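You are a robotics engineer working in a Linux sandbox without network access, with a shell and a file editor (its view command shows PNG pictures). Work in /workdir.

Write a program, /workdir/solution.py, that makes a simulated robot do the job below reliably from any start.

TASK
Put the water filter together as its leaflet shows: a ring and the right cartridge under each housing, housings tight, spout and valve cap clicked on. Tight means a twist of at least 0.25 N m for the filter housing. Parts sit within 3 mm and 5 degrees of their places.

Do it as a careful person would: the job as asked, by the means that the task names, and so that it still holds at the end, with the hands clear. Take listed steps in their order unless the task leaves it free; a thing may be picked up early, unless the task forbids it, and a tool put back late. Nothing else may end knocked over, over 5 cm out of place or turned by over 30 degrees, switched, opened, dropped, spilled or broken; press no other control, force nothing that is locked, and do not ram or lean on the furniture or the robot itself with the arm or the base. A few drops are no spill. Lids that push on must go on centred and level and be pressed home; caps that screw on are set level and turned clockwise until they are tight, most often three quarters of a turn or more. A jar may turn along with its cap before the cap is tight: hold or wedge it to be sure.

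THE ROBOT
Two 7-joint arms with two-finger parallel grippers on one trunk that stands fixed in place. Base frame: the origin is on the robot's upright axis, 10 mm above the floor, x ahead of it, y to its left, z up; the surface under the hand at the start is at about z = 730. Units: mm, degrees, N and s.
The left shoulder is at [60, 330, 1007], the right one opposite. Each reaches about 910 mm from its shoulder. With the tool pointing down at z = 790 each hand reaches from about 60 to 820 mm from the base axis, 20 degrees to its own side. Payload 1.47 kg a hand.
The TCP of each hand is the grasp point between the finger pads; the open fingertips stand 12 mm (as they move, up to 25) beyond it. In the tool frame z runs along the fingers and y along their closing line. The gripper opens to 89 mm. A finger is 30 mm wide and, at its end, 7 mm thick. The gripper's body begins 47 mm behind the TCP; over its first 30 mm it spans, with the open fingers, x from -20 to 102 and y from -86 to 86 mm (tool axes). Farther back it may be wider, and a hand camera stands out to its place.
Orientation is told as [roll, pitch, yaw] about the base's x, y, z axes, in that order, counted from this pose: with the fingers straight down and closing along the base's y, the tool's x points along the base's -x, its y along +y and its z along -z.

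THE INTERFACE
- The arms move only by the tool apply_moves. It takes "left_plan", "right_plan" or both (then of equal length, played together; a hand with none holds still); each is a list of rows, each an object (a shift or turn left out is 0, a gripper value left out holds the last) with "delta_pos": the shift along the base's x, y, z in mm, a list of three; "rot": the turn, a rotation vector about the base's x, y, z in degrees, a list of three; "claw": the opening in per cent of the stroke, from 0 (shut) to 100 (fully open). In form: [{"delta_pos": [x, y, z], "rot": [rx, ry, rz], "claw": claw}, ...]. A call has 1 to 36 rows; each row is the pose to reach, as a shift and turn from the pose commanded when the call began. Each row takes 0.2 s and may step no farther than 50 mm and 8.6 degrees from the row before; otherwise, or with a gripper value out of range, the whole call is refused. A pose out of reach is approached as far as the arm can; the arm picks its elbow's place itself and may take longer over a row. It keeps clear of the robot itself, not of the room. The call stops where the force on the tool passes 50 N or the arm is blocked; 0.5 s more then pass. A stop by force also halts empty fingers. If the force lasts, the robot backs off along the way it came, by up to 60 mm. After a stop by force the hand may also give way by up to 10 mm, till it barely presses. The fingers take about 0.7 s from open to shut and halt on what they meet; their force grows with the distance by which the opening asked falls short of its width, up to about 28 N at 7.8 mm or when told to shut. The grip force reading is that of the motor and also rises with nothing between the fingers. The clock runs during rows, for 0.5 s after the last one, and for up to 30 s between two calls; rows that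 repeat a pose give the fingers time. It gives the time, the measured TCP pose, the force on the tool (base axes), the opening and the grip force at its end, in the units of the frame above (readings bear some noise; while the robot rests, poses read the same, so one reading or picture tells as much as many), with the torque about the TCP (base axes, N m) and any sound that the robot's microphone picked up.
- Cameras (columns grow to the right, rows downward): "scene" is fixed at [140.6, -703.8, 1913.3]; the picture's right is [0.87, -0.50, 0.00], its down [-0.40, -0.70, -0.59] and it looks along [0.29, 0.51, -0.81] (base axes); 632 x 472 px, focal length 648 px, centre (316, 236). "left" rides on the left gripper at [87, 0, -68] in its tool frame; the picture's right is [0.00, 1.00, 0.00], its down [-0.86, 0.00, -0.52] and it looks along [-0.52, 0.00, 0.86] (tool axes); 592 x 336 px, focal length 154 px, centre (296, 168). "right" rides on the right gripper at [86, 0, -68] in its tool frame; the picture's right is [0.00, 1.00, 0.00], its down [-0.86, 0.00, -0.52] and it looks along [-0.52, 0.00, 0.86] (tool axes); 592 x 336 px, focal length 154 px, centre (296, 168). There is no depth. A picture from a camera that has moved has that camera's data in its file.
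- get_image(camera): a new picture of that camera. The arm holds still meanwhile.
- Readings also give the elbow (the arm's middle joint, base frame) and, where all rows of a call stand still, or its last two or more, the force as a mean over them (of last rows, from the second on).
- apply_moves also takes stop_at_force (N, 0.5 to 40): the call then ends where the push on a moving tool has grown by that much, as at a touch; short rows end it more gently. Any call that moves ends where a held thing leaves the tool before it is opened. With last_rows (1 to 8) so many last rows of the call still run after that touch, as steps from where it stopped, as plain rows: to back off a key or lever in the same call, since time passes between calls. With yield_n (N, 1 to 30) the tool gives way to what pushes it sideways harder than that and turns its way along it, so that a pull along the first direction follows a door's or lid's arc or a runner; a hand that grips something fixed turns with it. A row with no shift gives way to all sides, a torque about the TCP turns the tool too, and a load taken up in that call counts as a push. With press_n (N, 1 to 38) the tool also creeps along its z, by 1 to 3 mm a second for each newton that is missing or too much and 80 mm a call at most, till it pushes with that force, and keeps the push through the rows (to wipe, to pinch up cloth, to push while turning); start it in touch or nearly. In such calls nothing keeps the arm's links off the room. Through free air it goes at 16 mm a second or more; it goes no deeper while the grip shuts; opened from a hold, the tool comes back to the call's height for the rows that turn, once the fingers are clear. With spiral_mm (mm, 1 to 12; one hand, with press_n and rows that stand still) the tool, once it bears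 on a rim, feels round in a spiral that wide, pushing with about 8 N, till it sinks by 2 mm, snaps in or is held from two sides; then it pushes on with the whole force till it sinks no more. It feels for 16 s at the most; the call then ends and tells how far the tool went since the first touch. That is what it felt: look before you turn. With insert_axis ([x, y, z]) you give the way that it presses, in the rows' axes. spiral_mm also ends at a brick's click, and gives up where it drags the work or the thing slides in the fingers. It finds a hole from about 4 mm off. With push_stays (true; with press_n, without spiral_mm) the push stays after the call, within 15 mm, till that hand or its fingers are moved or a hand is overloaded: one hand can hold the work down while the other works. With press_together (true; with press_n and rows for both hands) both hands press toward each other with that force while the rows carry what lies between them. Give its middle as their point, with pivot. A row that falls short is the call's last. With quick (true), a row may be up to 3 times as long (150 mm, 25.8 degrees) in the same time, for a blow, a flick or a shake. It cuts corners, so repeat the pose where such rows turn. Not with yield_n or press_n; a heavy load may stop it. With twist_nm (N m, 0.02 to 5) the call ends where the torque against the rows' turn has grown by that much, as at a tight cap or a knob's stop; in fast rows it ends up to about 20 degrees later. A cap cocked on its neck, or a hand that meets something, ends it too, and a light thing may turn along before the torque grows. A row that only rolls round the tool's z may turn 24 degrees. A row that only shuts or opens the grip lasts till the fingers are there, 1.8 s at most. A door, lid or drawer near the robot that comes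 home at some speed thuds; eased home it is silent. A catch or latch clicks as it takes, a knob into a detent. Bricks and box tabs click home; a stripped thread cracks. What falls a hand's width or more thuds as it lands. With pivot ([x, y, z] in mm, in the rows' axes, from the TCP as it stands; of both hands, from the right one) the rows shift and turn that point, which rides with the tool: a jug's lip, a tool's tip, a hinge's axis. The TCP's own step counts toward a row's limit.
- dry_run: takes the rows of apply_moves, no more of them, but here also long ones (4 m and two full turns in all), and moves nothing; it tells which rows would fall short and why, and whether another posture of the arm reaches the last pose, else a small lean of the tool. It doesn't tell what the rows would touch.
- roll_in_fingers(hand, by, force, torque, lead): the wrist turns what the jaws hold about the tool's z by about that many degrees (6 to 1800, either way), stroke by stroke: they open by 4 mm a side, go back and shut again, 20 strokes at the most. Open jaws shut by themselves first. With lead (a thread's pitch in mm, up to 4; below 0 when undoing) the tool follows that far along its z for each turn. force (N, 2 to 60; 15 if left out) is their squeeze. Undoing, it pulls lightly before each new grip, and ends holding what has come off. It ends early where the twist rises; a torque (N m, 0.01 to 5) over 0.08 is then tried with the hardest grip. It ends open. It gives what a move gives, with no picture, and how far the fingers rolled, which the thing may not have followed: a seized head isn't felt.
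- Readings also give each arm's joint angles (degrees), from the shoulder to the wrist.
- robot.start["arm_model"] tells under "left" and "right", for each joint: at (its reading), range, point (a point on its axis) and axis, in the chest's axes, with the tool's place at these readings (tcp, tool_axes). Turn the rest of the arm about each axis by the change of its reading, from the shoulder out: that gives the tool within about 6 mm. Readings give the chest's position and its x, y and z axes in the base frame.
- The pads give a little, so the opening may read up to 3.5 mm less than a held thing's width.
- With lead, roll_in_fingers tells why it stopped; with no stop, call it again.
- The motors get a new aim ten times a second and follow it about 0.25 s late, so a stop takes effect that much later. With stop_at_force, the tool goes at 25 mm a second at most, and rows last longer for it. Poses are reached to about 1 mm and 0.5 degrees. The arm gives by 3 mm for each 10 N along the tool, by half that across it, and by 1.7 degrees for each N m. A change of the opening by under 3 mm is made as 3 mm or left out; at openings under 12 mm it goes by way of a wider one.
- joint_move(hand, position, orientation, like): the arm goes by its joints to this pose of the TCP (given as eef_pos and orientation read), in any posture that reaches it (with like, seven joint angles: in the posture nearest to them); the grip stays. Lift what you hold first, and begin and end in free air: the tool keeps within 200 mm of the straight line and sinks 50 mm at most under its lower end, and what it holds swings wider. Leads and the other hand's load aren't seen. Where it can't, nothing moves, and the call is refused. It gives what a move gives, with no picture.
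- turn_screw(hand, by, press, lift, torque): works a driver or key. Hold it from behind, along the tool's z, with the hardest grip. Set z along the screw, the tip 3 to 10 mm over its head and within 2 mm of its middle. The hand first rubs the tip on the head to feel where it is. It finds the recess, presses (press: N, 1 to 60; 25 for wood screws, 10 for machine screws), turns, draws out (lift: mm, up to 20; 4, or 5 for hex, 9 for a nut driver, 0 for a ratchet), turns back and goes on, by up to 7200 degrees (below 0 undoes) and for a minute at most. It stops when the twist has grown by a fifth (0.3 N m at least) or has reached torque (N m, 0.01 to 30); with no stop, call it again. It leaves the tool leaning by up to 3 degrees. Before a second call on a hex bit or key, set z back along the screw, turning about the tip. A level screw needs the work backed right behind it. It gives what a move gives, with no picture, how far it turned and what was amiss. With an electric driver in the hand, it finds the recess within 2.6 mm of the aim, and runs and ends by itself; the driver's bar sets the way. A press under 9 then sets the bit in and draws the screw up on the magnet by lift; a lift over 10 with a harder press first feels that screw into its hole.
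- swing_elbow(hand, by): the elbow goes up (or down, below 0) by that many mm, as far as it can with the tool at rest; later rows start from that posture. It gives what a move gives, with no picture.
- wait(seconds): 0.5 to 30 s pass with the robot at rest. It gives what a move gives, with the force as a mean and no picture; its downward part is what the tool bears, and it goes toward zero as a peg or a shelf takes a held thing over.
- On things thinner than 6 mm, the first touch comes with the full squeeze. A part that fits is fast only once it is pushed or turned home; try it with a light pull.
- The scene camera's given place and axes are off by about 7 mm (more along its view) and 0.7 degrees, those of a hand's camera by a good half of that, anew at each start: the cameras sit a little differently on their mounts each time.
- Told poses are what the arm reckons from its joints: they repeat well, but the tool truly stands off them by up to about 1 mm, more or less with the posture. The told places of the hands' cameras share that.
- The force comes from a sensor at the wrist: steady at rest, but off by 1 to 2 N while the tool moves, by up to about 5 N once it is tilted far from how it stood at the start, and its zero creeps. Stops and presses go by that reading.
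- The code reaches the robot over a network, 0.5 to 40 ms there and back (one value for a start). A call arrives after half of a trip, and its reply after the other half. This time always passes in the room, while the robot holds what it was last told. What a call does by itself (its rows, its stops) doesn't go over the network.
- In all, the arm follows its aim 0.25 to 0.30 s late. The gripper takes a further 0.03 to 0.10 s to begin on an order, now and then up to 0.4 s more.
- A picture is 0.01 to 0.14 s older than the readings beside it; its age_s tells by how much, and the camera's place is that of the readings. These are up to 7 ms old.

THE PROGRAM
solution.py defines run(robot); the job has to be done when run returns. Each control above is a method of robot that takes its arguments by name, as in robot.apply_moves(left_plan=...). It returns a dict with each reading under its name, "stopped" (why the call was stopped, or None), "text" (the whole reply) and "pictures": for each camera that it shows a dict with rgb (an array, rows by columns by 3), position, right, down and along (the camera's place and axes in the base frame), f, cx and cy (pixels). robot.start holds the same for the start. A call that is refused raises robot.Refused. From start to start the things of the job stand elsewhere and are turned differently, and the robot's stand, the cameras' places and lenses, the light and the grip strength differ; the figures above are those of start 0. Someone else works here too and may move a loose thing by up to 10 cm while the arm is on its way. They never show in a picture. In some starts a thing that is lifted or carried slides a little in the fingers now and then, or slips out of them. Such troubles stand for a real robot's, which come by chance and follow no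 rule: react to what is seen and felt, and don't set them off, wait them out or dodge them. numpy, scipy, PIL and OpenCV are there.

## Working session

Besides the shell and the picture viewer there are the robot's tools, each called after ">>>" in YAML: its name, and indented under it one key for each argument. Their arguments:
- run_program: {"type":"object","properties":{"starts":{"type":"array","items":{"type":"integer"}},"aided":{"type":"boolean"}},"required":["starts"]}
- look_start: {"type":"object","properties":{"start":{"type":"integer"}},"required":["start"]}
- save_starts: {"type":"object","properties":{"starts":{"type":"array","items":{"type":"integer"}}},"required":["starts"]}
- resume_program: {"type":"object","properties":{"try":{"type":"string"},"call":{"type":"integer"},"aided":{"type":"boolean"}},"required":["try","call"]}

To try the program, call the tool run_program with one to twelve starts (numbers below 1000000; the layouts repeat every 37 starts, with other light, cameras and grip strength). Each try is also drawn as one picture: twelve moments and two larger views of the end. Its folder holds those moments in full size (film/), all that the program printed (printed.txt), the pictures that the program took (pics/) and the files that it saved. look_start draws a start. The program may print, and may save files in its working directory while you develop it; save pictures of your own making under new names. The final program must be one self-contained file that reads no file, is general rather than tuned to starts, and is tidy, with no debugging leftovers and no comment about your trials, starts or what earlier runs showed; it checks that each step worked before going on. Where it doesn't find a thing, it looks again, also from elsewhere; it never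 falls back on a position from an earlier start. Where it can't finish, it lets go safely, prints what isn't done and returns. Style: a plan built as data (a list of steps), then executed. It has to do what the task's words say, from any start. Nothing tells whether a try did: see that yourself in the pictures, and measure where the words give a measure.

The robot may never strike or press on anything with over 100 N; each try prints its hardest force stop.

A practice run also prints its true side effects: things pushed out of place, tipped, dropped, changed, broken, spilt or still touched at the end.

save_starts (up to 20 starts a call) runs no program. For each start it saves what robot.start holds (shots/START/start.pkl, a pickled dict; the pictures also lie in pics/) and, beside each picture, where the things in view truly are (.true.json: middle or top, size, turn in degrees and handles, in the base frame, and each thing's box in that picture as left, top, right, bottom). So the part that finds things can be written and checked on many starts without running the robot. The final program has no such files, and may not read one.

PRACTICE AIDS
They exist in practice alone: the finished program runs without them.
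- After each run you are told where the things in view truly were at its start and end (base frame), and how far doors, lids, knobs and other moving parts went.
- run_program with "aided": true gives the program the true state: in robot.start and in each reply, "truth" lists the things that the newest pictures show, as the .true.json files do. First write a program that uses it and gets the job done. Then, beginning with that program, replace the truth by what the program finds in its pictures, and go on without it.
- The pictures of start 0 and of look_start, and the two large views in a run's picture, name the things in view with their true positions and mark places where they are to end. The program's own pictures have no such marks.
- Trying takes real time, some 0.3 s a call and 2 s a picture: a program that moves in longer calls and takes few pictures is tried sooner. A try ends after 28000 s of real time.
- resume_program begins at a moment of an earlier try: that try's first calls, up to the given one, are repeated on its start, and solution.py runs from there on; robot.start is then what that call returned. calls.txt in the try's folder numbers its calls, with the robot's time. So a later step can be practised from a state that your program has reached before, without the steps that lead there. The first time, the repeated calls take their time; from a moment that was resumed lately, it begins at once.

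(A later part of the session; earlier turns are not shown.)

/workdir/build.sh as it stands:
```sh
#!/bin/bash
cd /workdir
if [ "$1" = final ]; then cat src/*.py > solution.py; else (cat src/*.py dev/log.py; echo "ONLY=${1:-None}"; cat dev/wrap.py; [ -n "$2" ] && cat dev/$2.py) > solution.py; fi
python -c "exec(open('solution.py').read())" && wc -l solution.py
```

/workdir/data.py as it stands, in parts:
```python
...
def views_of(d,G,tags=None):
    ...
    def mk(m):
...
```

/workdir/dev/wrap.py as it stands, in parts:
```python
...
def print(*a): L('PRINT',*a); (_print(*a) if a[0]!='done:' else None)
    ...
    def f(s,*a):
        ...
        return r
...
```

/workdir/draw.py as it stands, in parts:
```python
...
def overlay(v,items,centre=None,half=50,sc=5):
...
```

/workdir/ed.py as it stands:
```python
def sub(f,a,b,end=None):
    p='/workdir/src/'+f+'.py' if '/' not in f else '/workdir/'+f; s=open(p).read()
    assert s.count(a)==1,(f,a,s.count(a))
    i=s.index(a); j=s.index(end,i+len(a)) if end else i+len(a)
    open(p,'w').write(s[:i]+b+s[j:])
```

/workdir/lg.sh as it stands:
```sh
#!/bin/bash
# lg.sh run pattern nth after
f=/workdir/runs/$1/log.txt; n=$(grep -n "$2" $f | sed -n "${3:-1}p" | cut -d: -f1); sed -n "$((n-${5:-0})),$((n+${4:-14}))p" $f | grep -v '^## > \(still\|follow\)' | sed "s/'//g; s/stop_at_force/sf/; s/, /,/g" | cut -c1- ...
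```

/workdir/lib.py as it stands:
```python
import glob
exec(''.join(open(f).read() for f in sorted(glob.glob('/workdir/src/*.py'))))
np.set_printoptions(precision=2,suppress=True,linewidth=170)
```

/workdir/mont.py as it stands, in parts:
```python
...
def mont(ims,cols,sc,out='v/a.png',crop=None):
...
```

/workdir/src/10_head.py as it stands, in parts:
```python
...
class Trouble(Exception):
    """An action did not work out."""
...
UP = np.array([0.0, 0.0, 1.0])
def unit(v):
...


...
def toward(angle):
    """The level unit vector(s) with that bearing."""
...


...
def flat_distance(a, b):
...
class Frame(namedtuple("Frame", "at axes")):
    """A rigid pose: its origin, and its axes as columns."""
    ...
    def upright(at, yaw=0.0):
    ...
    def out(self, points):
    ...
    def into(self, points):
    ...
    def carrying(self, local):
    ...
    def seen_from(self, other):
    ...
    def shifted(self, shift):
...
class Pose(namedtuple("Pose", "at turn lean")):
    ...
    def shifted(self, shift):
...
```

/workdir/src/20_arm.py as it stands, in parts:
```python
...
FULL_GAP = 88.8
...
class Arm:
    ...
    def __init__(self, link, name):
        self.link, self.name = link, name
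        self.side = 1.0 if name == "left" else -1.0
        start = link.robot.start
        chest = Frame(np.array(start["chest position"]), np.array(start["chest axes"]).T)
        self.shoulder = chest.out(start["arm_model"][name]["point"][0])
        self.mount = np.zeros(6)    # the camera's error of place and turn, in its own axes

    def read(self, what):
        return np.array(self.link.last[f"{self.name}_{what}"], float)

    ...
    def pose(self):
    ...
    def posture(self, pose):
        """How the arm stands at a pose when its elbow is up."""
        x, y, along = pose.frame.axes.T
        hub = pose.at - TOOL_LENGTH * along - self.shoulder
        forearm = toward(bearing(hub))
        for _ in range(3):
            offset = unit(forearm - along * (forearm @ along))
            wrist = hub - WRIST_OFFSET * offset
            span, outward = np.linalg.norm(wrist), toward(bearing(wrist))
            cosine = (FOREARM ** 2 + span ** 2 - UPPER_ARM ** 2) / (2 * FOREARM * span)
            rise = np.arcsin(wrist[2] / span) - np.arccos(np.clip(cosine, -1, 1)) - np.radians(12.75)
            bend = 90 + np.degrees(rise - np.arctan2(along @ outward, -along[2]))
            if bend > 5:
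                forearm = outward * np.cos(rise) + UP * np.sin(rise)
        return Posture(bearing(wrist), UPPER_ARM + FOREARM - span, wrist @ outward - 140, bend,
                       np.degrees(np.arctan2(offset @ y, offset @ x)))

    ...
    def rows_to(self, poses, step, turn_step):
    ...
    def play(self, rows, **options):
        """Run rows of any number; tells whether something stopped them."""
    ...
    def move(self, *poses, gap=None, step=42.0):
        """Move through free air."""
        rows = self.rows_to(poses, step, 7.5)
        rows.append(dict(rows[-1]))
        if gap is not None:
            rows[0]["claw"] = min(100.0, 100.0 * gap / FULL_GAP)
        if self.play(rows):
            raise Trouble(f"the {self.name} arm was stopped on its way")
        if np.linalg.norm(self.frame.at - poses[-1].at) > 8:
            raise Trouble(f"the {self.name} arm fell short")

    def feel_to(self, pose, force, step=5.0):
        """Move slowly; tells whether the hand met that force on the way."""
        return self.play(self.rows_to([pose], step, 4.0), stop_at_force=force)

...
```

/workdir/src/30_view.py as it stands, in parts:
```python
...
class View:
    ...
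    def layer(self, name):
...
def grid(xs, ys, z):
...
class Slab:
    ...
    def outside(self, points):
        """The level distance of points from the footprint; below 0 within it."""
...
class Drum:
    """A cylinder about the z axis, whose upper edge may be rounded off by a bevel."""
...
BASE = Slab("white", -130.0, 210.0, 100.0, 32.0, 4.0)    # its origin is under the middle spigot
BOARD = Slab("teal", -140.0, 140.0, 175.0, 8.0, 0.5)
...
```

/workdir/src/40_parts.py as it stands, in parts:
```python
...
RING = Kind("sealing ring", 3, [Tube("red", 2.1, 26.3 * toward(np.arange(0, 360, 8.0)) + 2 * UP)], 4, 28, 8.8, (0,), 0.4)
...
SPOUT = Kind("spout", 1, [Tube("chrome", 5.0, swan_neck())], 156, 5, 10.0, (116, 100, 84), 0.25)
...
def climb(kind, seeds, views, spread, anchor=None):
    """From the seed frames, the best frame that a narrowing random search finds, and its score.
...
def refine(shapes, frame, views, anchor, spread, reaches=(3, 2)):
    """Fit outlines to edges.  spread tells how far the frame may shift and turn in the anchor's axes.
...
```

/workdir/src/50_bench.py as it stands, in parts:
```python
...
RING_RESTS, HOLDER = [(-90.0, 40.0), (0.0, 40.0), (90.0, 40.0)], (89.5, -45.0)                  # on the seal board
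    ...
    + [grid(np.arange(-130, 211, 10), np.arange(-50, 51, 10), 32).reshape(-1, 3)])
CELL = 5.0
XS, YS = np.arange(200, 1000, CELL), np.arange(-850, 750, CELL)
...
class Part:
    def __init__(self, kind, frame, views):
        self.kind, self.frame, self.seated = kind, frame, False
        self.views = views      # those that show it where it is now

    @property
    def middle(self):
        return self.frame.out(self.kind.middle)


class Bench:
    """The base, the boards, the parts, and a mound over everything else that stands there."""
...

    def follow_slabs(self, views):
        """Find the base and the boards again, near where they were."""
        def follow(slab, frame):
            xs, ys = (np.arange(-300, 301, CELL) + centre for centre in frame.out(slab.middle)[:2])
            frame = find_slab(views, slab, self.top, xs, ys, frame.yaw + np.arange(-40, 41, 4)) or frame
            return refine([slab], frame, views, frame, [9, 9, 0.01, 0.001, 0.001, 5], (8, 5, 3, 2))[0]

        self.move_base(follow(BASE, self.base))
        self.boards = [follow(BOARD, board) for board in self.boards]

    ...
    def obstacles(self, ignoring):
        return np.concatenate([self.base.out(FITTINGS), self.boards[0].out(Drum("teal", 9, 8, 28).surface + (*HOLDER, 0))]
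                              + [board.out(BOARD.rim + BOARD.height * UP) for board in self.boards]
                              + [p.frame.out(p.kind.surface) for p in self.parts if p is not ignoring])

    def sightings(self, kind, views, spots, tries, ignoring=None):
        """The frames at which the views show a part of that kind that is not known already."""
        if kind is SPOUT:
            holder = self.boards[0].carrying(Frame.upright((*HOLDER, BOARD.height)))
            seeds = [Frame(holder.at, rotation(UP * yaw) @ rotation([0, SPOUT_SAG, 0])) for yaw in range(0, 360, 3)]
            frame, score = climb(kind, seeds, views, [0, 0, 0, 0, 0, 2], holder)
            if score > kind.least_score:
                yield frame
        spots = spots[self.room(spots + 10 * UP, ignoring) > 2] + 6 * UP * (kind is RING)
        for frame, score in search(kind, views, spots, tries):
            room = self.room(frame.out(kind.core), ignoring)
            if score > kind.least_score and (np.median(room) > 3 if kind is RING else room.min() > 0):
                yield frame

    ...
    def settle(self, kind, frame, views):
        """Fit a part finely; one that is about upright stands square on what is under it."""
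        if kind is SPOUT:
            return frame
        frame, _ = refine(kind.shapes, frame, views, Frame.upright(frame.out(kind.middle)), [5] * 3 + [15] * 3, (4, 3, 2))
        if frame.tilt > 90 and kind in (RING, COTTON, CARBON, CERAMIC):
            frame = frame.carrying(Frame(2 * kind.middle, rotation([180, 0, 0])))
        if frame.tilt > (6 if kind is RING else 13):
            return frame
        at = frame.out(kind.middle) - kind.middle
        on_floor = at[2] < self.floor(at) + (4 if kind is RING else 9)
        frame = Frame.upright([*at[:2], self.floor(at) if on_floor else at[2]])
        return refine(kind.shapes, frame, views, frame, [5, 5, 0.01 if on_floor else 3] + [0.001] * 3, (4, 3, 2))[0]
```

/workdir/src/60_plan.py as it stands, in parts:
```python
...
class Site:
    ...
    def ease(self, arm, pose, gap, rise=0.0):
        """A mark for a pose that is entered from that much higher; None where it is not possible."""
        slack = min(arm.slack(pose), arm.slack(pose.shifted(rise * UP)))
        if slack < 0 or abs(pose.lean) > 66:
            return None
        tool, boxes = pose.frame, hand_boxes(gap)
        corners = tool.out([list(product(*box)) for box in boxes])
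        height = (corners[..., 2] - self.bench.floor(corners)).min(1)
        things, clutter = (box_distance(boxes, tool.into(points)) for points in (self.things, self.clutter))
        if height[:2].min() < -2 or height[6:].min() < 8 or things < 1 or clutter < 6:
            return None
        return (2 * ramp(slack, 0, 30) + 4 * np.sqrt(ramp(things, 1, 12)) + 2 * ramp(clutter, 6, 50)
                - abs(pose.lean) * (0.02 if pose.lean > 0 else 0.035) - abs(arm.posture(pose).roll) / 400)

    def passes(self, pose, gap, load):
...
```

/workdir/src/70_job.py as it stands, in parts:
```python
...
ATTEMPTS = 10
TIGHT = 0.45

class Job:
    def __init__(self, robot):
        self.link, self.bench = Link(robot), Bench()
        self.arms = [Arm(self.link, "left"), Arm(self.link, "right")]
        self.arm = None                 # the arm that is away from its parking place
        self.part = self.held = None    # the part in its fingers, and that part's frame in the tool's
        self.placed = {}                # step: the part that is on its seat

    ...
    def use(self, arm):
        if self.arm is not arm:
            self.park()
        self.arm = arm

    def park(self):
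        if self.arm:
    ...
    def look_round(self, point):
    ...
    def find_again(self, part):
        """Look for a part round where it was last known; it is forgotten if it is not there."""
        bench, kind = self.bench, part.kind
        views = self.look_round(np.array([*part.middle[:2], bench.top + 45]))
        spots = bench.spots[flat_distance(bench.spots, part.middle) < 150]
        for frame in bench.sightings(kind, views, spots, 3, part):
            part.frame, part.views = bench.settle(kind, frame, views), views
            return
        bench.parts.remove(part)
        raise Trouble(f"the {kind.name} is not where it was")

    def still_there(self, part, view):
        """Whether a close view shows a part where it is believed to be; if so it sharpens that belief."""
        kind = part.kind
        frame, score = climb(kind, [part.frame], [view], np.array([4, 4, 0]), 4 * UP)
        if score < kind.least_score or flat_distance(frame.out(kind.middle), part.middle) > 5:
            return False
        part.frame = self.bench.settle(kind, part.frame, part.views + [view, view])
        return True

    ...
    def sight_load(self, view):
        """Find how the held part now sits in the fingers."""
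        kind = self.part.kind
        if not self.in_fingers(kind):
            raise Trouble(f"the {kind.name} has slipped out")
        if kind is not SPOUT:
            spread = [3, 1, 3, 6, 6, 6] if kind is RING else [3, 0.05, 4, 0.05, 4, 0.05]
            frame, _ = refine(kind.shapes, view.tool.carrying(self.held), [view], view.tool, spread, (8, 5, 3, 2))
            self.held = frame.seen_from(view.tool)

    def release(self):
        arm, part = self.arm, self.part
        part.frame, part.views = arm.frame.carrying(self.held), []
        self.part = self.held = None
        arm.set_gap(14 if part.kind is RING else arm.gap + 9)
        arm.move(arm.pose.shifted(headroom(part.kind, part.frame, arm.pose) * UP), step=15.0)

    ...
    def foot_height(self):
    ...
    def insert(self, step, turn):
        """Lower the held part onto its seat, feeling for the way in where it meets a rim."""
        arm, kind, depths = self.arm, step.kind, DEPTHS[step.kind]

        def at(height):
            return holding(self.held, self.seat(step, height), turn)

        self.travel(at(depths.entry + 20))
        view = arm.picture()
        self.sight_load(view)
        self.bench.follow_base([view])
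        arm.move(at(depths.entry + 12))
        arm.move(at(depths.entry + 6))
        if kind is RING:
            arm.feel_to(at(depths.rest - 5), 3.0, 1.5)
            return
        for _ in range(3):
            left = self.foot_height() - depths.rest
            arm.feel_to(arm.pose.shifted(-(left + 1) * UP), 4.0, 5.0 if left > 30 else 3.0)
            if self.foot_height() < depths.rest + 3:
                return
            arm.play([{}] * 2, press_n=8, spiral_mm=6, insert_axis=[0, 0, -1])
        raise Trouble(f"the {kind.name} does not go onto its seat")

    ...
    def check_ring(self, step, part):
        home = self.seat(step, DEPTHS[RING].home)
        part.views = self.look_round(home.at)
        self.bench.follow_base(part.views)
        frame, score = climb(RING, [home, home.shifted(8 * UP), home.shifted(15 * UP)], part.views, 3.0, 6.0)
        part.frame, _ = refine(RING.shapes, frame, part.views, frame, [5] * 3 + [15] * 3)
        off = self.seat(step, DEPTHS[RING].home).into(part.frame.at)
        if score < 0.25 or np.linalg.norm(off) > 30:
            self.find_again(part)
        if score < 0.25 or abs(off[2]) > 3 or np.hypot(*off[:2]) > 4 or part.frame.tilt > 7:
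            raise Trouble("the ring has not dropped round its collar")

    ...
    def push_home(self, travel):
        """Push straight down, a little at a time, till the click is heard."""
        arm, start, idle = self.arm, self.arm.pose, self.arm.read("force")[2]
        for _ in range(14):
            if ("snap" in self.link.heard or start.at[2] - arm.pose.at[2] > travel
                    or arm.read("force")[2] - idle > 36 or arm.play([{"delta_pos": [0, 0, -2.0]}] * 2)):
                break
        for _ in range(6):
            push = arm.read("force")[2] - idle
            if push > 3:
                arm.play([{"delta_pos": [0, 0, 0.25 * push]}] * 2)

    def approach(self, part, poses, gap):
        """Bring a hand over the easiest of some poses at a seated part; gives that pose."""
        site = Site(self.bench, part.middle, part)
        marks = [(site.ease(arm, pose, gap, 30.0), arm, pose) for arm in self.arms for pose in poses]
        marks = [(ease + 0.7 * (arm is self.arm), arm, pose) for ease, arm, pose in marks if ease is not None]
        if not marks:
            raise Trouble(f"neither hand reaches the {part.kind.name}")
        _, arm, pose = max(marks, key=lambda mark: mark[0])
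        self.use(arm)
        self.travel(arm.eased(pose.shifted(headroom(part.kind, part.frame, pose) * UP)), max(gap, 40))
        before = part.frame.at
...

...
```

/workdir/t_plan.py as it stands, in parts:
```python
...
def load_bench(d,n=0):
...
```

```bash
cd /workdir && python - <<'E'
from ed import sub
# ---- arm
sub('20_arm','''        self.mount = np.zeros(6)    # the camera's error of place and turn, in its own axes
''','''        self.mount = np.zeros(6)    # the camera's error of place and turn, in its own axes
        self.idle = np.zeros(3)     # the force that was last read in free air
        self.parked = True
''')
sub('20_arm','''    @property
    def frame(self):''','''    @property
    def push(self):
        return self.read("force") - self.idle

    @property
    def frame(self):''')
sub('20_arm','''        rows = self.rows_to(poses, step, 7.5)
''','''        for way in (poses, poses[-1:]):
            rows = self.rows_to(way, step, 7.5)
            rows.append(dict(rows[-1]))
            if gap is not None:
                rows[0]["claw"] = min(100.0, 100.0 * gap / FULL_GAP)
            if self.play(rows):
                raise Trouble(f"the {self.name} arm was stopped on its way")
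            miss = np.linalg.norm(self.frame.at - poses[-1].at)
            if miss < 3:
                break
        if miss > 8:
            raise Trouble(f"the {self.name} arm fell short")
        self.idle = self.read("force")

    def bear_down(self, force):
        """Take one step toward pushing straight down with that force; tells whether it is reached."""
        excess = self.push - force * UP
        step = np.clip(excess * [0.2, 0.2, 0.45], -2.5, 8)
        return np.linalg.norm(excess) < 2.5 or self.play([{"delta_pos": step.tolist()}] * 2)

    def relax(self):
        for _ in range(10):
            if self.bear_down(0):
                return

''','    def feel_to')
# ---- bench
sub('50_bench','CELL = 5.0','''STANDS = np.concatenate([Drum("teal", 9, 8, 28).surface + (*HOLDER, 0)] + [
    grid(x + np.arange(-32, 33, 4), y + np.array([-13, -9, 9, 13]), 12.5).reshape(-1, 3) for x, y in RING_RESTS])
CELL = 5.0''')
sub('50_bench','self.boards[0].out(Drum("teal", 9, 8, 28).surface + (*HOLDER, 0))]','self.boards[0].out(STANDS)]')
sub('50_bench','    def follow_slabs(self','''    def follow_boards(self, views):
        """Where close views show that a board has slid, move it with all that stands on it."""
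        for i, old in enumerate(self.boards):
            new, share = refine([BOARD], old, views, old, [4, 4, 0.01, 0.001, 0.001, 2], (10, 6, 3, 2))
            if share > 0.5 and flat_distance(old.at, views[0].tool.at) < 220 \\
                    and flat_distance(new.out(BOARD.rim), old.out(BOARD.rim)).mean() > 2:
                self.boards[i] = new
                for part in self.parts:
                    if BOARD.outside(old.into(part.frame.at)) < 0:
                        part.frame, part.views = new.carrying(part.frame.seen_from(old)), []

    def follow_slabs(self''')
sub('50_bench','''        if kind is SPOUT:
            return frame
''','''        if kind is SPOUT:
            spread = [0.3, 0.3, 0, 0.3, 0.3, 2] if frame.tilt < 10 else [1.5] * 6
            return climb(kind, [frame], views, spread, Frame.upright(frame.at))[0]
''')
sub('50_bench','''        on_floor = at[2] <''','''        floors = self.floor(at + 9 * toward(np.arange(0, 360, 45.0)))
        floor = floors[np.argmin(abs(floors - at[2]))]
        on_floor = at[2] < floor + (4 if kind is RING else 9)
        frame = Frame.upright([*at[:2], floor if on_floor else at[2]])
''','        return refine(kind.shapes, frame, views, frame, [5, 5, 0.01')
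# ---- plan
sub('60_plan','abs(arm.posture(pose).roll) / 400)','abs(arm.posture(pose).roll) / 400\n                - 0.4 * arm.parked)')
# ---- job
sub('70_job','''        self.arm = arm

''','''        self.arm, arm.parked = arm, False

''')
sub('70_job','''            self.arm = None

    def travel''','''            self.arm.parked, self.arm = True, None

    def travel''')
sub('70_job','''        views = self.look_round(np.array([*part.middle[:2], bench.top + 45]))
''','''        height = max(bench.top + 45, part.frame.out(kind.surface)[:, 2].max() - 40)
        views = self.look_round(np.array([*part.middle[:2], height]))
        bench.follow_boards(views)
''')
sub('70_job','''        kind = part.kind
        frame, score = climb(kind, [part.frame], [view], np.array([4, 4, 0]), 4 * UP)
''','''        kind, shift = part.kind, min(4, part.kind.radius / 4)
        self.bench.follow_boards([view])
        frame, score = climb(kind, [part.frame], [view], [shift, shift, 0, 0, 0, 4])
''')
sub('70_job','part.views, 3.0, 6.0)','part.views, [3] * 3 + [6] * 3)')
sub('70_job','''        if kind is not SPOUT:
            spread = [3, 1''','''        believed = view.tool.carrying(self.held)
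        closing = view.tool.axes[:, 1]
        across = unit(np.cross(closing, believed.axis))
        grip = Frame(view.tool.at, np.column_stack([across, closing, np.cross(across, closing)]))
        if kind is SPOUT:
            frame, _ = climb(kind, [believed], [view], [1.5, 0.3, 1.5, 0, 1.5, 2], grip)
        else:
            spread = [3, 1, 3, 6, 6, 6] if kind is RING else [3, 0.05, 4, 0.05, 4, 0.05]
            frame, _ = refine(kind.shapes, believed, [view], grip, spread, (8, 5, 3, 2))
        moved = np.linalg.norm(frame.out(kind.core) - believed.out(kind.core), axis=1).max()
        if kind.thin or moved > 2.8:
            self.held = frame.seen_from(view.tool)

''','    def release')
sub('70_job','''        for _ in range(3):
            left =''','''        for _ in range(6):
            left = self.foot_height() - depths.rest
            arm.feel_to(arm.pose.shifted(-(left + 1) * UP), 4.0, 5.0 if left > 30 else 3.0)
            if self.foot_height() < depths.rest + 3:
                arm.relax()
                return
            if self.foot_height() > depths.rest + left - 1.5:
                arm.play([{}] * 2, press_n=8, spiral_mm=6, insert_axis=[0, 0, -1])
                arm.relax()
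''','        raise Trouble(f"the {kind.name} does not go')
sub('70_job','''        arm, start, idle = self.arm''','''        arm, start = self.arm, self.arm.pose
        for _ in range(30):
            if "snap" in self.link.heard or start.at[2] - arm.pose.at[2] > travel or arm.bear_down(41):
                break
        arm.relax()

''','    def approach')
sub('70_job','''        marks = [(ease + 0.7 * (arm is self.arm), arm, pose) for ease, arm, pose in marks if ease is not None]
''','''        marks = [mark for mark in marks if mark[0] is not None]
''')
sub('70_job','TIGHT = 0.45','TIGHT = 0.42')
E
./build.sh "[]"
```

```text
1537 solution.py
```

```bash
cd /workdir && ./build.sh
```

```text
1537 solution.py
```

>>> run_program:
  starts: [0,8,10,17,27,29,32,35]
  aided: true

```text
start 0: the program ran to its end; ended at 1226 s after 465 calls; force stops 0; side effects: wf spout on the floor; picture: runs/011_start0/film.png
truly, at the start (base frame, mm): filter base middle [576.0, -68.0, 758.0], turned 127.0 degrees; cotton cartridge middle [577.0, 177.0, 784.0], turned -26.0 degrees; carbon cartridge middle [675.0, 202.0, 784.0], turned -84.0 degrees; ceramic cartridge middle [406.0, 158.0, 776.0], turned 123.0 degrees; sealing ring middle [559.0, -335.0, 748.0], turned -86.0 degrees; sealing ring middle [649.0, -329.0, 748.0], turned -86.0 degrees; sealing ring middle [739.0, -323.0, 748.0], turned -86.0 degrees; filter housing middle [422.0, 258.0, 762.0], turned -174.0 degrees; filter housing middle [596.0, 273.0, 766.0], turned 91.0 degrees; filter housing middle [681.0, 279.0, 766.0], turned -157.0 degrees; swan-neck spout middle [707.0, -411.0, 816.0], turned -176.0 degrees; valve cap middle [474.0, -385.0, 740.0], turned -154.0 degrees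; seal board middle [652.0, -369.0, 744.0], turned -86.0 degrees; cartridge board middle [581.0, 238.0, 734.0], turned -84.0 degrees
truly, at the end (base frame, mm): filter base middle [575.0, -70.0, 758.0], turned 126.0 degrees; cotton cartridge middle [645.0, -166.0, 808.0], turned -57.0 degrees; carbon cartridge middle [595.0, -97.0, 808.0], turned -117.0 degrees; ceramic cartridge middle [545.0, -28.0, 808.0], turned 120.0 degrees; sealing ring middle [545.0, -28.0, 764.0], turned -46.0 degrees; filter housing middle [545.0, -28.0, 814.0], turned 79.0 degrees; filter housing middle [646.0, -166.0, 814.0], turned 58.0 degrees; filter housing middle [595.0, -97.0, 814.0], turned 129.0 degrees; valve cap middle [517.0, 54.0, 775.0], turned -93.0 degrees; peg middle [639.0, 558.0, 771.0], turned -85.0 degrees; thumb nut middle [654.0, 505.0, 746.0], turned -85.0 degrees; seal board middle [653.0, -373.0, 744.0], turned -84.0 degrees; cartridge board middle [581.0, 238.0, 734.0], turned -84.0 degrees; peg middle [702.0, 564.0, 771.0], turned -85.0 degrees
housing 2 screwed tight: the right arm was stopped on its way
spout clicked on: the right arm fell short
spout clicked on: the spout is not where it was
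spout clicked on: no spout can be taken
spout clicked on: no spout can be taken
spout clicked on: no spout can be taken
spout clicked on: no spout can be taken
spout clicked on: no spout can be taken
spout clicked on: no spout can be taken
spout clicked on: no spout can be taken
spout clicked on: no spout can be taken
not done: spout clicked on

start 8: the program ran to its end; ended at 657 s after 263 calls; force stops 0; side effects: none; picture: runs/011_start8/film.png
truly, at the start (base frame, mm): filter base middle [593.0, -68.0, 772.0], turned 159.0 degrees; cotton cartridge middle [578.0, 192.0, 798.0], turned -87.0 degrees; carbon cartridge middle [646.0, 198.0, 798.0], turned 178.0 degrees; ceramic cartridge middle [502.0, 163.0, 798.0], turned 122.0 degrees; sealing ring middle [533.0, -327.0, 762.0], turned -86.0 degrees; sealing ring middle [623.0, -321.0, 762.0], turned -86.0 degrees; sealing ring middle [713.0, -315.0, 762.0], turned -86.0 degrees; filter housing middle [484.0, 272.0, 800.0], turned -87.0 degrees; filter housing middle [574.0, 277.0, 800.0], turned -87.0 degrees; filter housing middle [664.0, 282.0, 800.0], turned -87.0 degrees; swan-neck spout middle [681.0, -403.0, 829.0], turned -176.0 degrees; valve cap middle [522.0, -466.0, 758.0], turned -94.0 degrees; seal board middle [626.0, -361.0, 758.0], turned -86.0 degrees; peg middle [673.0, 544.0, 785.0], turned -86.0 degrees
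truly, at the end (base frame, mm): filter base middle [592.0, -68.0, 772.0], turned 159.0 degrees; cotton cartridge middle [703.0, -112.0, 822.0], turned -134.0 degrees; carbon cartridge middle [623.0, -81.0, 822.0], turned 150.0 degrees; ceramic cartridge middle [544.0, -50.0, 822.0], turned 92.0 degrees; sealing ring middle [702.0, -112.0, 778.0], turned -85.0 degrees; sealing ring middle [544.0, -51.0, 778.0], turned -46.0 degrees; sealing ring middle [625.0, -81.0, 778.0], turned 91.0 degrees; filter housing middle [703.0, -112.0, 828.0], turned -124.0 degrees; filter housing middle [545.0, -50.0, 828.0], turned -141.0 degrees; filter housing middle [624.0, -81.0, 828.0], turned -128.0 degrees; swan-neck spout middle [424.0, -31.0, 854.0], turned 160.0 degrees; valve cap middle [477.0, 5.0, 788.0], turned 57.0 degrees; seal board middle [626.0, -362.0, 758.0], turned -87.0 degrees; peg middle [673.0, 544.0, 785.0], turned -86.0 degrees; cartridge board middle [576.0, 237.0, 748.0], turned -87.0 degrees; thumb nut middle [687.0, 491.0, 759.0], turned -86.0 degrees

start 10: the program ran to its end; ended at 1319 s after 479 calls; force stops 0; side effects: none; picture: runs/011_start10/film.png
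truly, at the start (base frame, mm): filter base middle [623.0, -137.0, 760.0], turned 60.0 degrees; cotton cartridge middle [653.0, 122.0, 786.0], turned -66.0 degrees; carbon cartridge middle [746.0, 106.0, 786.0], turned -116.0 degrees; ceramic cartridge middle [573.0, 112.0, 786.0], turned -33.0 degrees; sealing ring middle [601.0, -441.0, 750.0], turned -82.0 degrees; sealing ring middle [691.0, -429.0, 750.0], turned -82.0 degrees; sealing ring middle [780.0, -417.0, 750.0], turned -82.0 degrees; filter housing middle [545.0, 200.0, 788.0], turned -88.0 degrees; filter housing middle [635.0, 204.0, 788.0], turned -88.0 degrees; filter housing middle [725.0, 208.0, 788.0], turned -88.0 degrees; swan-neck spout middle [754.0, -506.0, 818.0], turned -172.0 degrees; valve cap middle [501.0, -449.0, 742.0], turned 58.0 degrees; cartridge board middle [637.0, 164.0, 736.0], turned -88.0 degrees
truly, at the end (base frame, mm): filter base middle [617.0, -137.0, 760.0], turned 60.0 degrees; cotton cartridge middle [556.0, -239.0, 810.0], turned -29.0 degrees; carbon cartridge middle [600.0, -166.0, 810.0], turned -151.0 degrees; ceramic cartridge middle [642.0, -92.0, 810.0], turned -19.0 degrees; sealing ring middle [643.0, -93.0, 766.0], turned -47.0 degrees; sealing ring middle [557.0, -239.0, 766.0], turned -55.0 degrees; sealing ring middle [600.0, -166.0, 766.0], turned 90.0 degrees; filter housing middle [557.0, -240.0, 816.0], turned -139.0 degrees; filter housing middle [599.0, -166.0, 816.0], turned -150.0 degrees; filter housing middle [642.0, -93.0, 816.0], turned -91.0 degrees; swan-neck spout middle [754.0, -506.0, 818.0], turned -172.0 degrees; valve cap middle [707.0, -34.0, 777.0], turned 167.0 degrees; seal board middle [696.0, -468.0, 746.0], turned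 -82.0 degrees
valve cap clicked on: the valve cap has not clicked
valve cap clicked on: the valve cap has moved
spout clicked on: no spout can be taken
spout clicked on: no spout can be taken
spout clicked on: no spout can be taken
spout clicked on: no spout can be taken
spout clicked on: no spout can be taken
spout clicked on: no spout can be taken
spout clicked on: no spout can be taken
spout clicked on: no spout can be taken
spout clicked on: no spout can be taken
spout clicked on: no spout can be taken
not done: spout clicked on

start 17: the program ran to its end; ended at 950 s after 429 calls; force stops 0; side effects: none; picture: runs/011_start17/film.png
truly, at the start (base frame, mm): filter base middle [562.0, 127.0, 765.0], turned -26.0 degrees; cotton cartridge middle [549.0, 327.0, 791.0], turned -45.0 degrees; carbon cartridge middle [649.0, 359.0, 791.0], turned -79.0 degrees; ceramic cartridge middle [440.0, 337.0, 791.0], turned -107.0 degrees; sealing ring middle [579.0, -195.0, 755.0], turned -85.0 degrees; sealing ring middle [668.0, -188.0, 755.0], turned -85.0 degrees; sealing ring middle [758.0, -180.0, 755.0], turned -85.0 degrees; filter housing middle [456.0, 409.0, 793.0], turned -79.0 degrees; filter housing middle [543.0, 412.0, 773.0], turned 175.0 degrees; filter housing middle [633.0, 442.0, 793.0], turned -79.0 degrees; swan-neck spout middle [728.0, -268.0, 823.0], turned -175.0 degrees; valve cap middle [568.0, -312.0, 755.0], turned -73.0 degrees; cartridge board middle [552.0, 386.0, 741.0], turned -79.0 degrees
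truly, at the end (base frame, mm): filter base middle [557.0, 125.0, 765.0], turned -24.0 degrees; cotton cartridge middle [448.0, 174.0, 815.0], turned -57.0 degrees; carbon cartridge middle [526.0, 139.0, 815.0], turned -111.0 degrees; ceramic cartridge middle [603.0, 105.0, 815.0], turned -150.0 degrees; sealing ring middle [448.0, 174.0, 771.0], turned -88.0 degrees; sealing ring middle [526.0, 139.0, 771.0], turned 37.0 degrees; sealing ring middle [604.0, 104.0, 771.0], turned -18.0 degrees; filter housing middle [448.0, 173.0, 821.0], turned -116.0 degrees; filter housing middle [603.0, 105.0, 821.0], turned 77.0 degrees; filter housing middle [526.0, 139.0, 821.0], turned -119.0 degrees; swan-neck spout middle [730.0, -253.0, 822.0], turned 170.0 degrees; valve cap middle [669.0, 47.0, 782.0], turned -166.0 degrees; cartridge board middle [552.0, 387.0, 741.0], turned -79.0 degrees; thumb nut middle [618.0, 659.0, 753.0], turned -79.0 degrees; peg middle [598.0, 711.0, 778.0], turned -79.0 degrees
housing 3 screwed tight: the left arm was stopped on its way
spout clicked on: the spout has moved
spout clicked on: the fingers met something over the spout
spout clicked on: the spout has moved
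spout clicked on: the fingers met something over the spout
spout clicked on: the fingers met something over the spout
spout clicked on: the fingers met something over the spout
spout clicked on: no spout can be taken
spout clicked on: no spout can be taken
spout clicked on: no spout can be taken
spout clicked on: no spout can be taken
not done: spout clicked on

start 27: the program ran to its end; ended at 945 s after 368 calls; force stops 0; side effects: none; picture: runs/011_start27/film.png
truly, at the start (base frame, mm): filter base middle [603.0, -230.0, 765.0], turned -90.0 degrees; cotton cartridge middle [632.0, 11.0, 791.0], turned -100.0 degrees; carbon cartridge middle [735.0, 9.0, 791.0], turned 93.0 degrees; ceramic cartridge middle [506.0, 36.0, 791.0], turned -28.0 degrees; sealing ring middle [474.0, -496.0, 755.0], turned -102.0 degrees; sealing ring middle [562.0, -514.0, 755.0], turned -102.0 degrees; sealing ring middle [651.0, -532.0, 755.0], turned -102.0 degrees; filter housing middle [527.0, 116.0, 771.0], turned -133.0 degrees; filter housing middle [620.0, 100.0, 773.0], turned 2.0 degrees; filter housing middle [736.0, 78.0, 793.0], turned -100.0 degrees; swan-neck spout middle [597.0, -608.0, 823.0], turned 168.0 degrees; valve cap middle [368.0, -604.0, 747.0], turned -150.0 degrees; seal board middle [554.0, -553.0, 751.0], turned -102.0 degrees; cartridge board middle [640.0, 55.0, 741.0], turned -100.0 degrees
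truly, at the end (base frame, mm): filter base middle [597.0, -231.0, 765.0], turned -92.0 degrees; cotton cartridge middle [601.0, -111.0, 815.0], turned -118.0 degrees; carbon cartridge middle [599.0, -197.0, 815.0], turned -27.0 degrees; ceramic cartridge middle [596.0, -282.0, 815.0], turned -72.0 degrees; sealing ring middle [601.0, -111.0, 771.0], turned -44.0 degrees; filter housing middle [598.0, -197.0, 821.0], turned -16.0 degrees; filter housing middle [596.0, -282.0, 821.0], turned 79.0 degrees; filter housing middle [601.0, -112.0, 821.0], turned -140.0 degrees; swan-neck spout middle [617.0, -401.0, 847.0], turned -93.0 degrees; valve cap middle [567.0, -364.0, 782.0], turned -105.0 degrees; seal board middle [554.0, -554.0, 751.0], turned -102.0 degrees
housing 2 screwed tight: the housing does not go onto its seat
housing 3 screwed tight: the housing has moved

start 29: the program ran to its end; ended at 490 s after 250 calls; force stops 0; side effects: none; picture: runs/011_start29/film.png
truly, at the start (base frame, mm): filter base middle [540.0, 3.0, 778.0], turned -53.0 degrees; cotton cartridge middle [542.0, 235.0, 804.0], turned -21.0 degrees; carbon cartridge middle [634.0, 262.0, 804.0], turned -85.0 degrees; ceramic cartridge middle [375.0, 237.0, 796.0], turned -128.0 degrees; sealing ring middle [506.0, -253.0, 768.0], turned -93.0 degrees; sealing ring middle [596.0, -257.0, 768.0], turned -93.0 degrees; sealing ring middle [686.0, -262.0, 768.0], turned -93.0 degrees; filter housing middle [403.0, 328.0, 785.0], turned -81.0 degrees; filter housing middle [537.0, 338.0, 806.0], turned -85.0 degrees; filter housing middle [627.0, 346.0, 806.0], turned -85.0 degrees; swan-neck spout middle [644.0, -345.0, 836.0], turned 177.0 degrees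; valve cap middle [443.0, -373.0, 765.0], turned -42.0 degrees; cartridge board middle [541.0, 299.0, 754.0], turned -85.0 degrees; seal board middle [594.0, -297.0, 764.0], turned -93.0 degrees
truly, at the end (base frame, mm): filter base middle [540.0, 3.0, 778.0], turned -53.0 degrees; cotton cartridge middle [542.0, 235.0, 804.0], turned -21.0 degrees; carbon cartridge middle [634.0, 262.0, 804.0], turned -85.0 degrees; ceramic cartridge middle [375.0, 237.0, 796.0], turned -128.0 degrees; sealing ring middle [468.0, 99.0, 784.0], turned -111.0 degrees; sealing ring middle [576.0, -194.0, 757.0], turned -77.0 degrees; sealing ring middle [469.0, 98.0, 793.0], turned -62.0 degrees; filter housing middle [403.0, 328.0, 785.0], turned -81.0 degrees; filter housing middle [537.0, 338.0, 806.0], turned -85.0 degrees; filter housing middle [627.0, 346.0, 806.0], turned -85.0 degrees; swan-neck spout middle [646.0, -346.0, 836.0], turned 178.0 degrees; valve cap middle [444.0, -377.0, 764.0], turned -52.0 degrees; cartridge board middle [541.0, 299.0, 754.0], turned -85.0 degrees; seal board middle [595.0, -300.0, 764.0], turned -92.0 degrees; peg middle [617.0, 617.0, 791.0], turned -85.0 degrees; thumb nut middle [632.0, 564.0, 765.0], turned -85.0 degrees
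ring on collar 1: the ring has not dropped round its collar
ring on collar 1: the left arm was stopped on its way
ring on collar 1: the sealing ring has moved
ring on collar 1: the right arm was stopped on its way
ring on collar 1: the ring has not dropped round its collar
ring on collar 1: the ring has not dropped round its collar
ring on collar 1: the fingers met something over the sealing ring
ring on collar 1: no sealing ring can be taken
ring on collar 1: the fingers met something over the sealing ring
ring on collar 1: the fingers met something over the sealing ring
not done: ring on collar 1; ring on collar 2; ring on collar 3; cotton cartridge on spigot 1; carbon cartridge on spigot 2; ceramic cartridge on spigot 3; housing 1 screwed tight; housing 2 screwed tight; housing 3 screwed tight; valve cap clicked on; spout clicked on

start 32: the program ran to its end; ended at 1145 s after 459 calls; force stops 0; side effects: none; picture: runs/011_start32/film.png
truly, at the start (base frame, mm): filter base middle [571.0, 108.0, 766.0], turned -78.0 degrees; cotton cartridge middle [514.0, 370.0, 792.0], turned 10.0 degrees; carbon cartridge middle [589.0, 383.0, 792.0], turned 95.0 degrees; ceramic cartridge middle [443.0, 348.0, 792.0], turned -80.0 degrees; sealing ring middle [545.0, -159.0, 756.0], turned -83.0 degrees; sealing ring middle [634.0, -147.0, 756.0], turned -83.0 degrees; sealing ring middle [723.0, -135.0, 756.0], turned -83.0 degrees; filter housing middle [403.0, 426.0, 774.0], turned -64.0 degrees; filter housing middle [516.0, 447.0, 794.0], turned -80.0 degrees; filter housing middle [605.0, 463.0, 794.0], turned -80.0 degrees; swan-neck spout middle [697.0, -225.0, 824.0], turned -173.0 degrees; valve cap middle [486.0, -225.0, 748.0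], turned -90.0 degrees; cartridge board middle [523.0, 408.0, 742.0], turned -80.0 degrees; seal board middle [639.0, -187.0, 752.0], turned -83.0 degrees; thumb nut middle [591.0, 680.0, 754.0], turned -80.0 degrees; peg middle [572.0, 732.0, 779.0], turned -80.0 degrees
truly, at the end (base frame, mm): filter base middle [570.0, 109.0, 766.0], turned -78.0 degrees; cotton cartridge middle [545.0, 224.0, 816.0], turned -50.0 degrees; carbon cartridge middle [562.0, 142.0, 816.0], turned 52.0 degrees; ceramic cartridge middle [581.0, 58.0, 816.0], turned -100.0 degrees; sealing ring middle [581.0, 59.0, 772.0], turned -97.0 degrees; sealing ring middle [545.0, 224.0, 772.0], turned -7.0 degrees; sealing ring middle [563.0, 141.0, 772.0], turned 86.0 degrees; filter housing middle [581.0, 59.0, 822.0], turned -113.0 degrees; filter housing middle [545.0, 225.0, 822.0], turned -117.0 degrees; filter housing middle [563.0, 142.0, 822.0], turned -112.0 degrees; swan-neck spout middle [664.0, -123.0, 764.0], turned -139.0 degrees; valve cap middle [574.0, -28.0, 783.0], turned -164.0 degrees; cartridge board middle [523.0, 408.0, 742.0], turned -80.0 degrees; thumb nut middle [591.0, 680.0, 754.0], turned -80.0 degrees; peg middle [572.0, 732.0, 779.0], turned -80.0 degrees
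ring on collar 1: the left arm was stopped on its way
ceramic cartridge on spigot 3: the ceramic cartridge does not go onto its seat
spout clicked on: the spout has not clicked
spout clicked on: the spout has moved
spout clicked on: no spout can be taken
spout clicked on: no spout can be taken
spout clicked on: no spout can be taken
spout clicked on: no spout can be taken
spout clicked on: no spout can be taken
spout clicked on: no spout can be taken
spout clicked on: no spout can be taken
spout clicked on: no spout can be taken
not done: spout clicked on

start 35: the program ran to its end; ended at 1076 s after 482 calls; force stops 0; side effects: none; picture: runs/011_start35/film.png
truly, at the start (base frame, mm): filter base middle [603.0, -91.0, 767.0], turned 46.0 degrees; cotton cartridge middle [644.0, 139.0, 793.0], turned -89.0 degrees; carbon cartridge middle [751.0, 132.0, 793.0], turned 33.0 degrees; ceramic cartridge middle [466.0, 127.0, 785.0], turned -56.0 degrees; sealing ring middle [577.0, -385.0, 757.0], turned -99.0 degrees; sealing ring middle [666.0, -399.0, 757.0], turned -99.0 degrees; sealing ring middle [755.0, -413.0, 757.0], turned -99.0 degrees; filter housing middle [493.0, 223.0, 771.0], turned 179.0 degrees; filter housing middle [643.0, 224.0, 795.0], turned -89.0 degrees; filter housing middle [733.0, 225.0, 795.0], turned -89.0 degrees; swan-neck spout middle [704.0, -491.0, 824.0], turned 171.0 degrees; valve cap middle [548.0, -490.0, 756.0], turned -40.0 degrees; cartridge board middle [644.0, 184.0, 743.0], turned -89.0 degrees
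truly, at the end (base frame, mm): filter base middle [594.0, -92.0, 767.0], turned 46.0 degrees; cotton cartridge middle [511.0, -176.0, 817.0], turned -180.0 degrees; carbon cartridge middle [570.0, -116.0, 817.0], turned 2.0 degrees; ceramic cartridge middle [630.0, -55.0, 817.0], turned 4.0 degrees; sealing ring middle [630.0, -55.0, 773.0], turned -90.0 degrees; sealing ring middle [570.0, -116.0, 773.0], turned 80.0 degrees; sealing ring middle [510.0, -177.0, 773.0], turned 81.0 degrees; filter housing middle [629.0, -55.0, 823.0], turned 95.0 degrees; filter housing middle [510.0, -177.0, 823.0], turned -126.0 degrees; filter housing middle [570.0, -116.0, 823.0], turned -128.0 degrees; swan-neck spout middle [707.0, -491.0, 824.0], turned 170.0 degrees; valve cap middle [706.0, -15.0, 783.0], turned 33.0 degrees; seal board middle [662.0, -438.0, 753.0], turned -99.0 degrees
valve cap clicked on: the right arm fell short
valve cap clicked on: the valve cap has not clicked
valve cap clicked on: the valve cap has moved
spout clicked on: no spout can be taken
spout clicked on: no spout can be taken
spout clicked on: no spout can be taken
spout clicked on: no spout can be taken
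spout clicked on: no spout can be taken
spout clicked on: no spout can be taken
spout clicked on: no spout can be taken
spout clicked on: no spout can be taken
spout clicked on: no spout can be taken
spout clicked on: no spout can be taken
not done: spout clicked on
```

```bash
cd /workdir && sed -i 's/| cut -c1/| sed "${Q:-s\/ q\\\\[[^]]*\\\\]\/\/}; s\/stopped in row\/STOP\/; s\/the force on the tool changed.*\/force\/; s\/array\/\/g; s\/apply \/\/" | cut -c1/' lg.sh && W=210 ./lg.sh 011_start29 '> pick' 1 62
```

```text
## > pick sealing ring [ 507.4 -252.7  768.3] ease 11.1 left lean 28/28 roll -64/-115 goal [469.1  98.3 799.6]
37 t80 l 28  -> [532.9,-252.1,819.6] [-0.1,28.0,90.2] F[0.5,0.0,0.0] Tz-0.03 g44.7/0.0 
38 pic left #14
## < still_there (True,0.91,ERR [2.5 1.2 0.9] tilt 0.0/0)
39 t82 l 2  -> [534.8,-251.8,806.2] [-0.1,27.9,89.8] F[0.5,0.0,0.0] Tz-0.02 g19.5/0.0 
40 t84 l 9 {sf: 3.0} -> [534.1,-252.1,794.7] [0.0,27.9,90.2] F[0.3,0.2,0.0] Tz-0.01 g19.5/0.1 
41 t85 l 1  -> [534.1,-252.2,794.7] [0.0,27.9,90.2] F[0.3,0.0,0.0] Tz-0.01 g3.9/25.3 
42 t87 l 5  -> [533.8,-252.6,822.6] [0.0,27.9,90.2] F[0.2,0.0,0.0] Tz-0.03 g3.9/25.6 
## < pick (([-13.4, 26.1, 24.3]),([ 26.8, -0. ,-50.6]))
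## > insert 
43 t90 l 14  -> [494.3,91.8,846.6] [0.2,28.0,75.0] F[0.5,-0.1,0.0] Tz-0.04 g3.9/26.2 
44 pic left #15
## > sight_load ERR [1.2 1.1 0.9] tilt 0.2/0
## < sight_load (([-13.5, 26. , 24. ]),([ 28.3, -0.2,-49.8]),0.81,ERR [1.3 1.2 1.2] tilt 1.6/0)
## < follow_base (([545.6,  0.3,777.6]),-52.6,share 0.76,[([540.0,3.0,778.0],-53.0)])
45 t91 l 2  -> [497.9,87.7,839.7] [-0.3,29.3,74.8] F[0.3,0.0,-0.1] Tz-0.03 g3.9/26.0 
46 t92 l 2  -> [498.4,88.4,832.6] [0.4,29.7,75.1] F[0.4,-0.1,-0.1] Tz-0.03 g3.9/26.2 
47 t94 l 8 {sf: 3.0} -> [499.0,88.2,824.0] [-0.2,29.7,74.8] F[0.8,0.0,2.1] Tz-0.04 g3.9/25.7 
## < insert foot 46.8
48 t95 l 1  -> [499.1,88.3,824.0] [-0.3,29.6,75.1] F[1.6,0.1,3.2] Tz-0.03 g14.0/0.1 
49 t96 l 4  -> [498.4,87.7,848.2] [-0.2,29.6,75.1] F[0.5,-0.1,-0.2] Tz-0.04 g14.0/0.0 
## > check_ring 
50 t99 l 9  -> [473.1,95.0,867.0] [0.2,0.3,100.6] F[0.3,-0.3,-0.1] Tz0.0 g88.4/0.1 
51 pic left #16
52 t103 l 18  -> [473.1,94.5,865.9] [0.1,-0.2,-159.7] F[0.5,-0.1,-0.3] Tz0.01 g88.4/0.0 
53 pic left #17
## < follow_base (([545.9, -3.3,777.6]),-53.1,share 0.71,[([540.0,3.0,778.0],-53.0)])
## PRINT ring on collar 1: the ring has not dropped round its collar
## > recover 
54 t104 l 4  -> [473.6,95.2,906.3] [0.1,-0.1,-159.8] F[0.7,-0.2,0.0] Tz-0.01 g88.4/0.1 
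## > pick sealing ring [ 597.5 -256.9  768. ] ease 10.6 left lean 28/28 roll -62/114 goal [474.4  91.8 799.6]
55 t110 l 23  -> [571.9,-257.7,818.8] [0.1,27.7,90.1] F[0.4,0.2,0.1] Tz-0.03 g44.7/0.1 
56 pic left #18
## < still_there (True,0.90,ERR [2.5 1.4 0.9] tilt 0.0/0)
57 t111 l 2  -> [572.2,-255.3,806.3] [0.0,28.3,90.1] F[0.4,0.2,-0.1] Tz-0.03 g20.0/0.0 
58 t113 l 9 {sf: 3.0} -> [572.6,-255.1,794.1] [-0.2,27.9,90.0] F[0.4,0.3,-0.1] Tz-0.04 g20.0/0.1 
59 t114 l 1  -> [572.6,-255.2,794.2] [-0.2,27.9,89.9] F[0.3,0.0,0.3] Tz-0.04 g3.9/25.6 
60 t116 l 5  -> [572.6,-255.4,822.6] [-0.2,27.8,89.9] F[0.1,0.0,0.1] Tz-0.01 g0.0/22.6 [STOP 5 (left hand): the held thing left the tool; the commanded pose is now the measured one]
## PRINT ring on collar 1: the left arm was stopped on its way
## > recover 
61 t117 l 4  -> [572.1,-255.4,862.9] [-0.2,27.8,89.9] F[0.0,0.0,-0.4] Tz0.01 g0.0/23.0 
## > overview 
62 t122 l 21  -> [430.2,129.7,1039.7] [-0.2,31.0,170.1] F[0.0,0.3,0.1] Tz0.0 g88.9/0.0 
63 pic left #19
64 t125 l 12  -> [479.8,400.5,1039.9] [0.4,31.0,180.0] F[-0.3,0.3,0.4] Tz-0.03 g88.9/0.1 
65 pic left #20
66 t127 l 7  -> [370.3,439.6,1037.7] [-0.1,25.1,180.0] F[0.0,0.1,0.2] Tz-0.01 g88.9/0.0 
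67 pic left #21
68 t128 l 4  -> [370.3,439.6,1036.5] [-0.1,25.1,180.0] F[0.1,0.3,0.3] Tz-0.02 g88.9/0.0 
69 t133 joint l 0  -> [370.8,440.0,1037.7] [-0.1,25.2,180.0] F[-0.3,0.3,0.4] Tz-0.03 g88.9/0.1 
70 t136 r 13  -> [430.1,-130.0,1040.3] [-0.2,30.9,-170.0] F[0.1,-0.1,-0.1] Tz0.01 g88.9/0.1 
71 pic right #22
72 t139 r 12  -> [480.4,-400.3,1039.8] [0.3,30.9,-179.7] F[0.5,0.3,-0.1] Tz-0.01 g88.9/0.1 
73 pic right #23
74 t141 r 7  -> [369.6,-440.4,1037.4] [-0.4,25.2,179.7] F[0.1,0.0,-0.1] Tz0.01 g88.9/0.0 
75 pic right #24
## > take_stock 
## < take_stock [(cera,[376.0,237.0,796.0],0),(carb,[635.0,262.0,804.0],0),(cott,[543.0,236.0,804.0],0),(hous,[628.0,346.0,806.0],0),(hous,[403.0,329.0,786.0],90),(hous,[538.0,338.0,806.0],0),(seal,[597.0,-257.
## > pick sealing ring [ 683.8 -262.6  773.2] ease 11.9 right lean 0/-0 roll 55/1 goal [468.2  97.7 799.6]
```

```bash
cd /workdir && cat >> t_plan.py <<'E'
def setup(d,n=0):
    j=load_bench(d,n); start,M,arms,mk=views_of(d,globals())
    for a in j.arms: arms[a.name].mount=a.mount
    return j,j.bench,start,M,mk
def true_base(T,top=None):
    t=[t for t in T if 'base' in t['name']][0]; f=Frame.upright(t['centre'],t['yaw']); return Frame(f.out([-34,0,-28]),f.axes)
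E
cat > t_x.py <<'E'
from t_plan import *; from draw import *; from mont import mont
j,b,start,M,mk=setup('011_start29'); ims=[]
print(b.base.at,b.base.yaw,true_base(start['truth']).at,[a.mount for a in j.arms])
for i in (15,16,17,7):
    v=mk(M[i]); im=overlay(v,[([BASE],b.base)],None,sc=2)
    ims+= [im[:,250:950], cv2.resize(np.dstack([v.layer('white'),v.layer('white'),v.layer('wood')])*255*v.layer('open')[...,None],None,fx=2,fy=2).astype(np.uint8)[:,250:950]]
mont(ims,4,.62)
E
python t_x.py
```

```text
[520.51  30.67 749.6 ] -52.76803670193646 [519.54  30.15 750.  ] [array([ 2.82,  2.93,  8.04, -0.21,  0.44,  0.46]), array([ 0.63, -3.43,  1.9 ,  0.33,  0.32, -0.26])]
```

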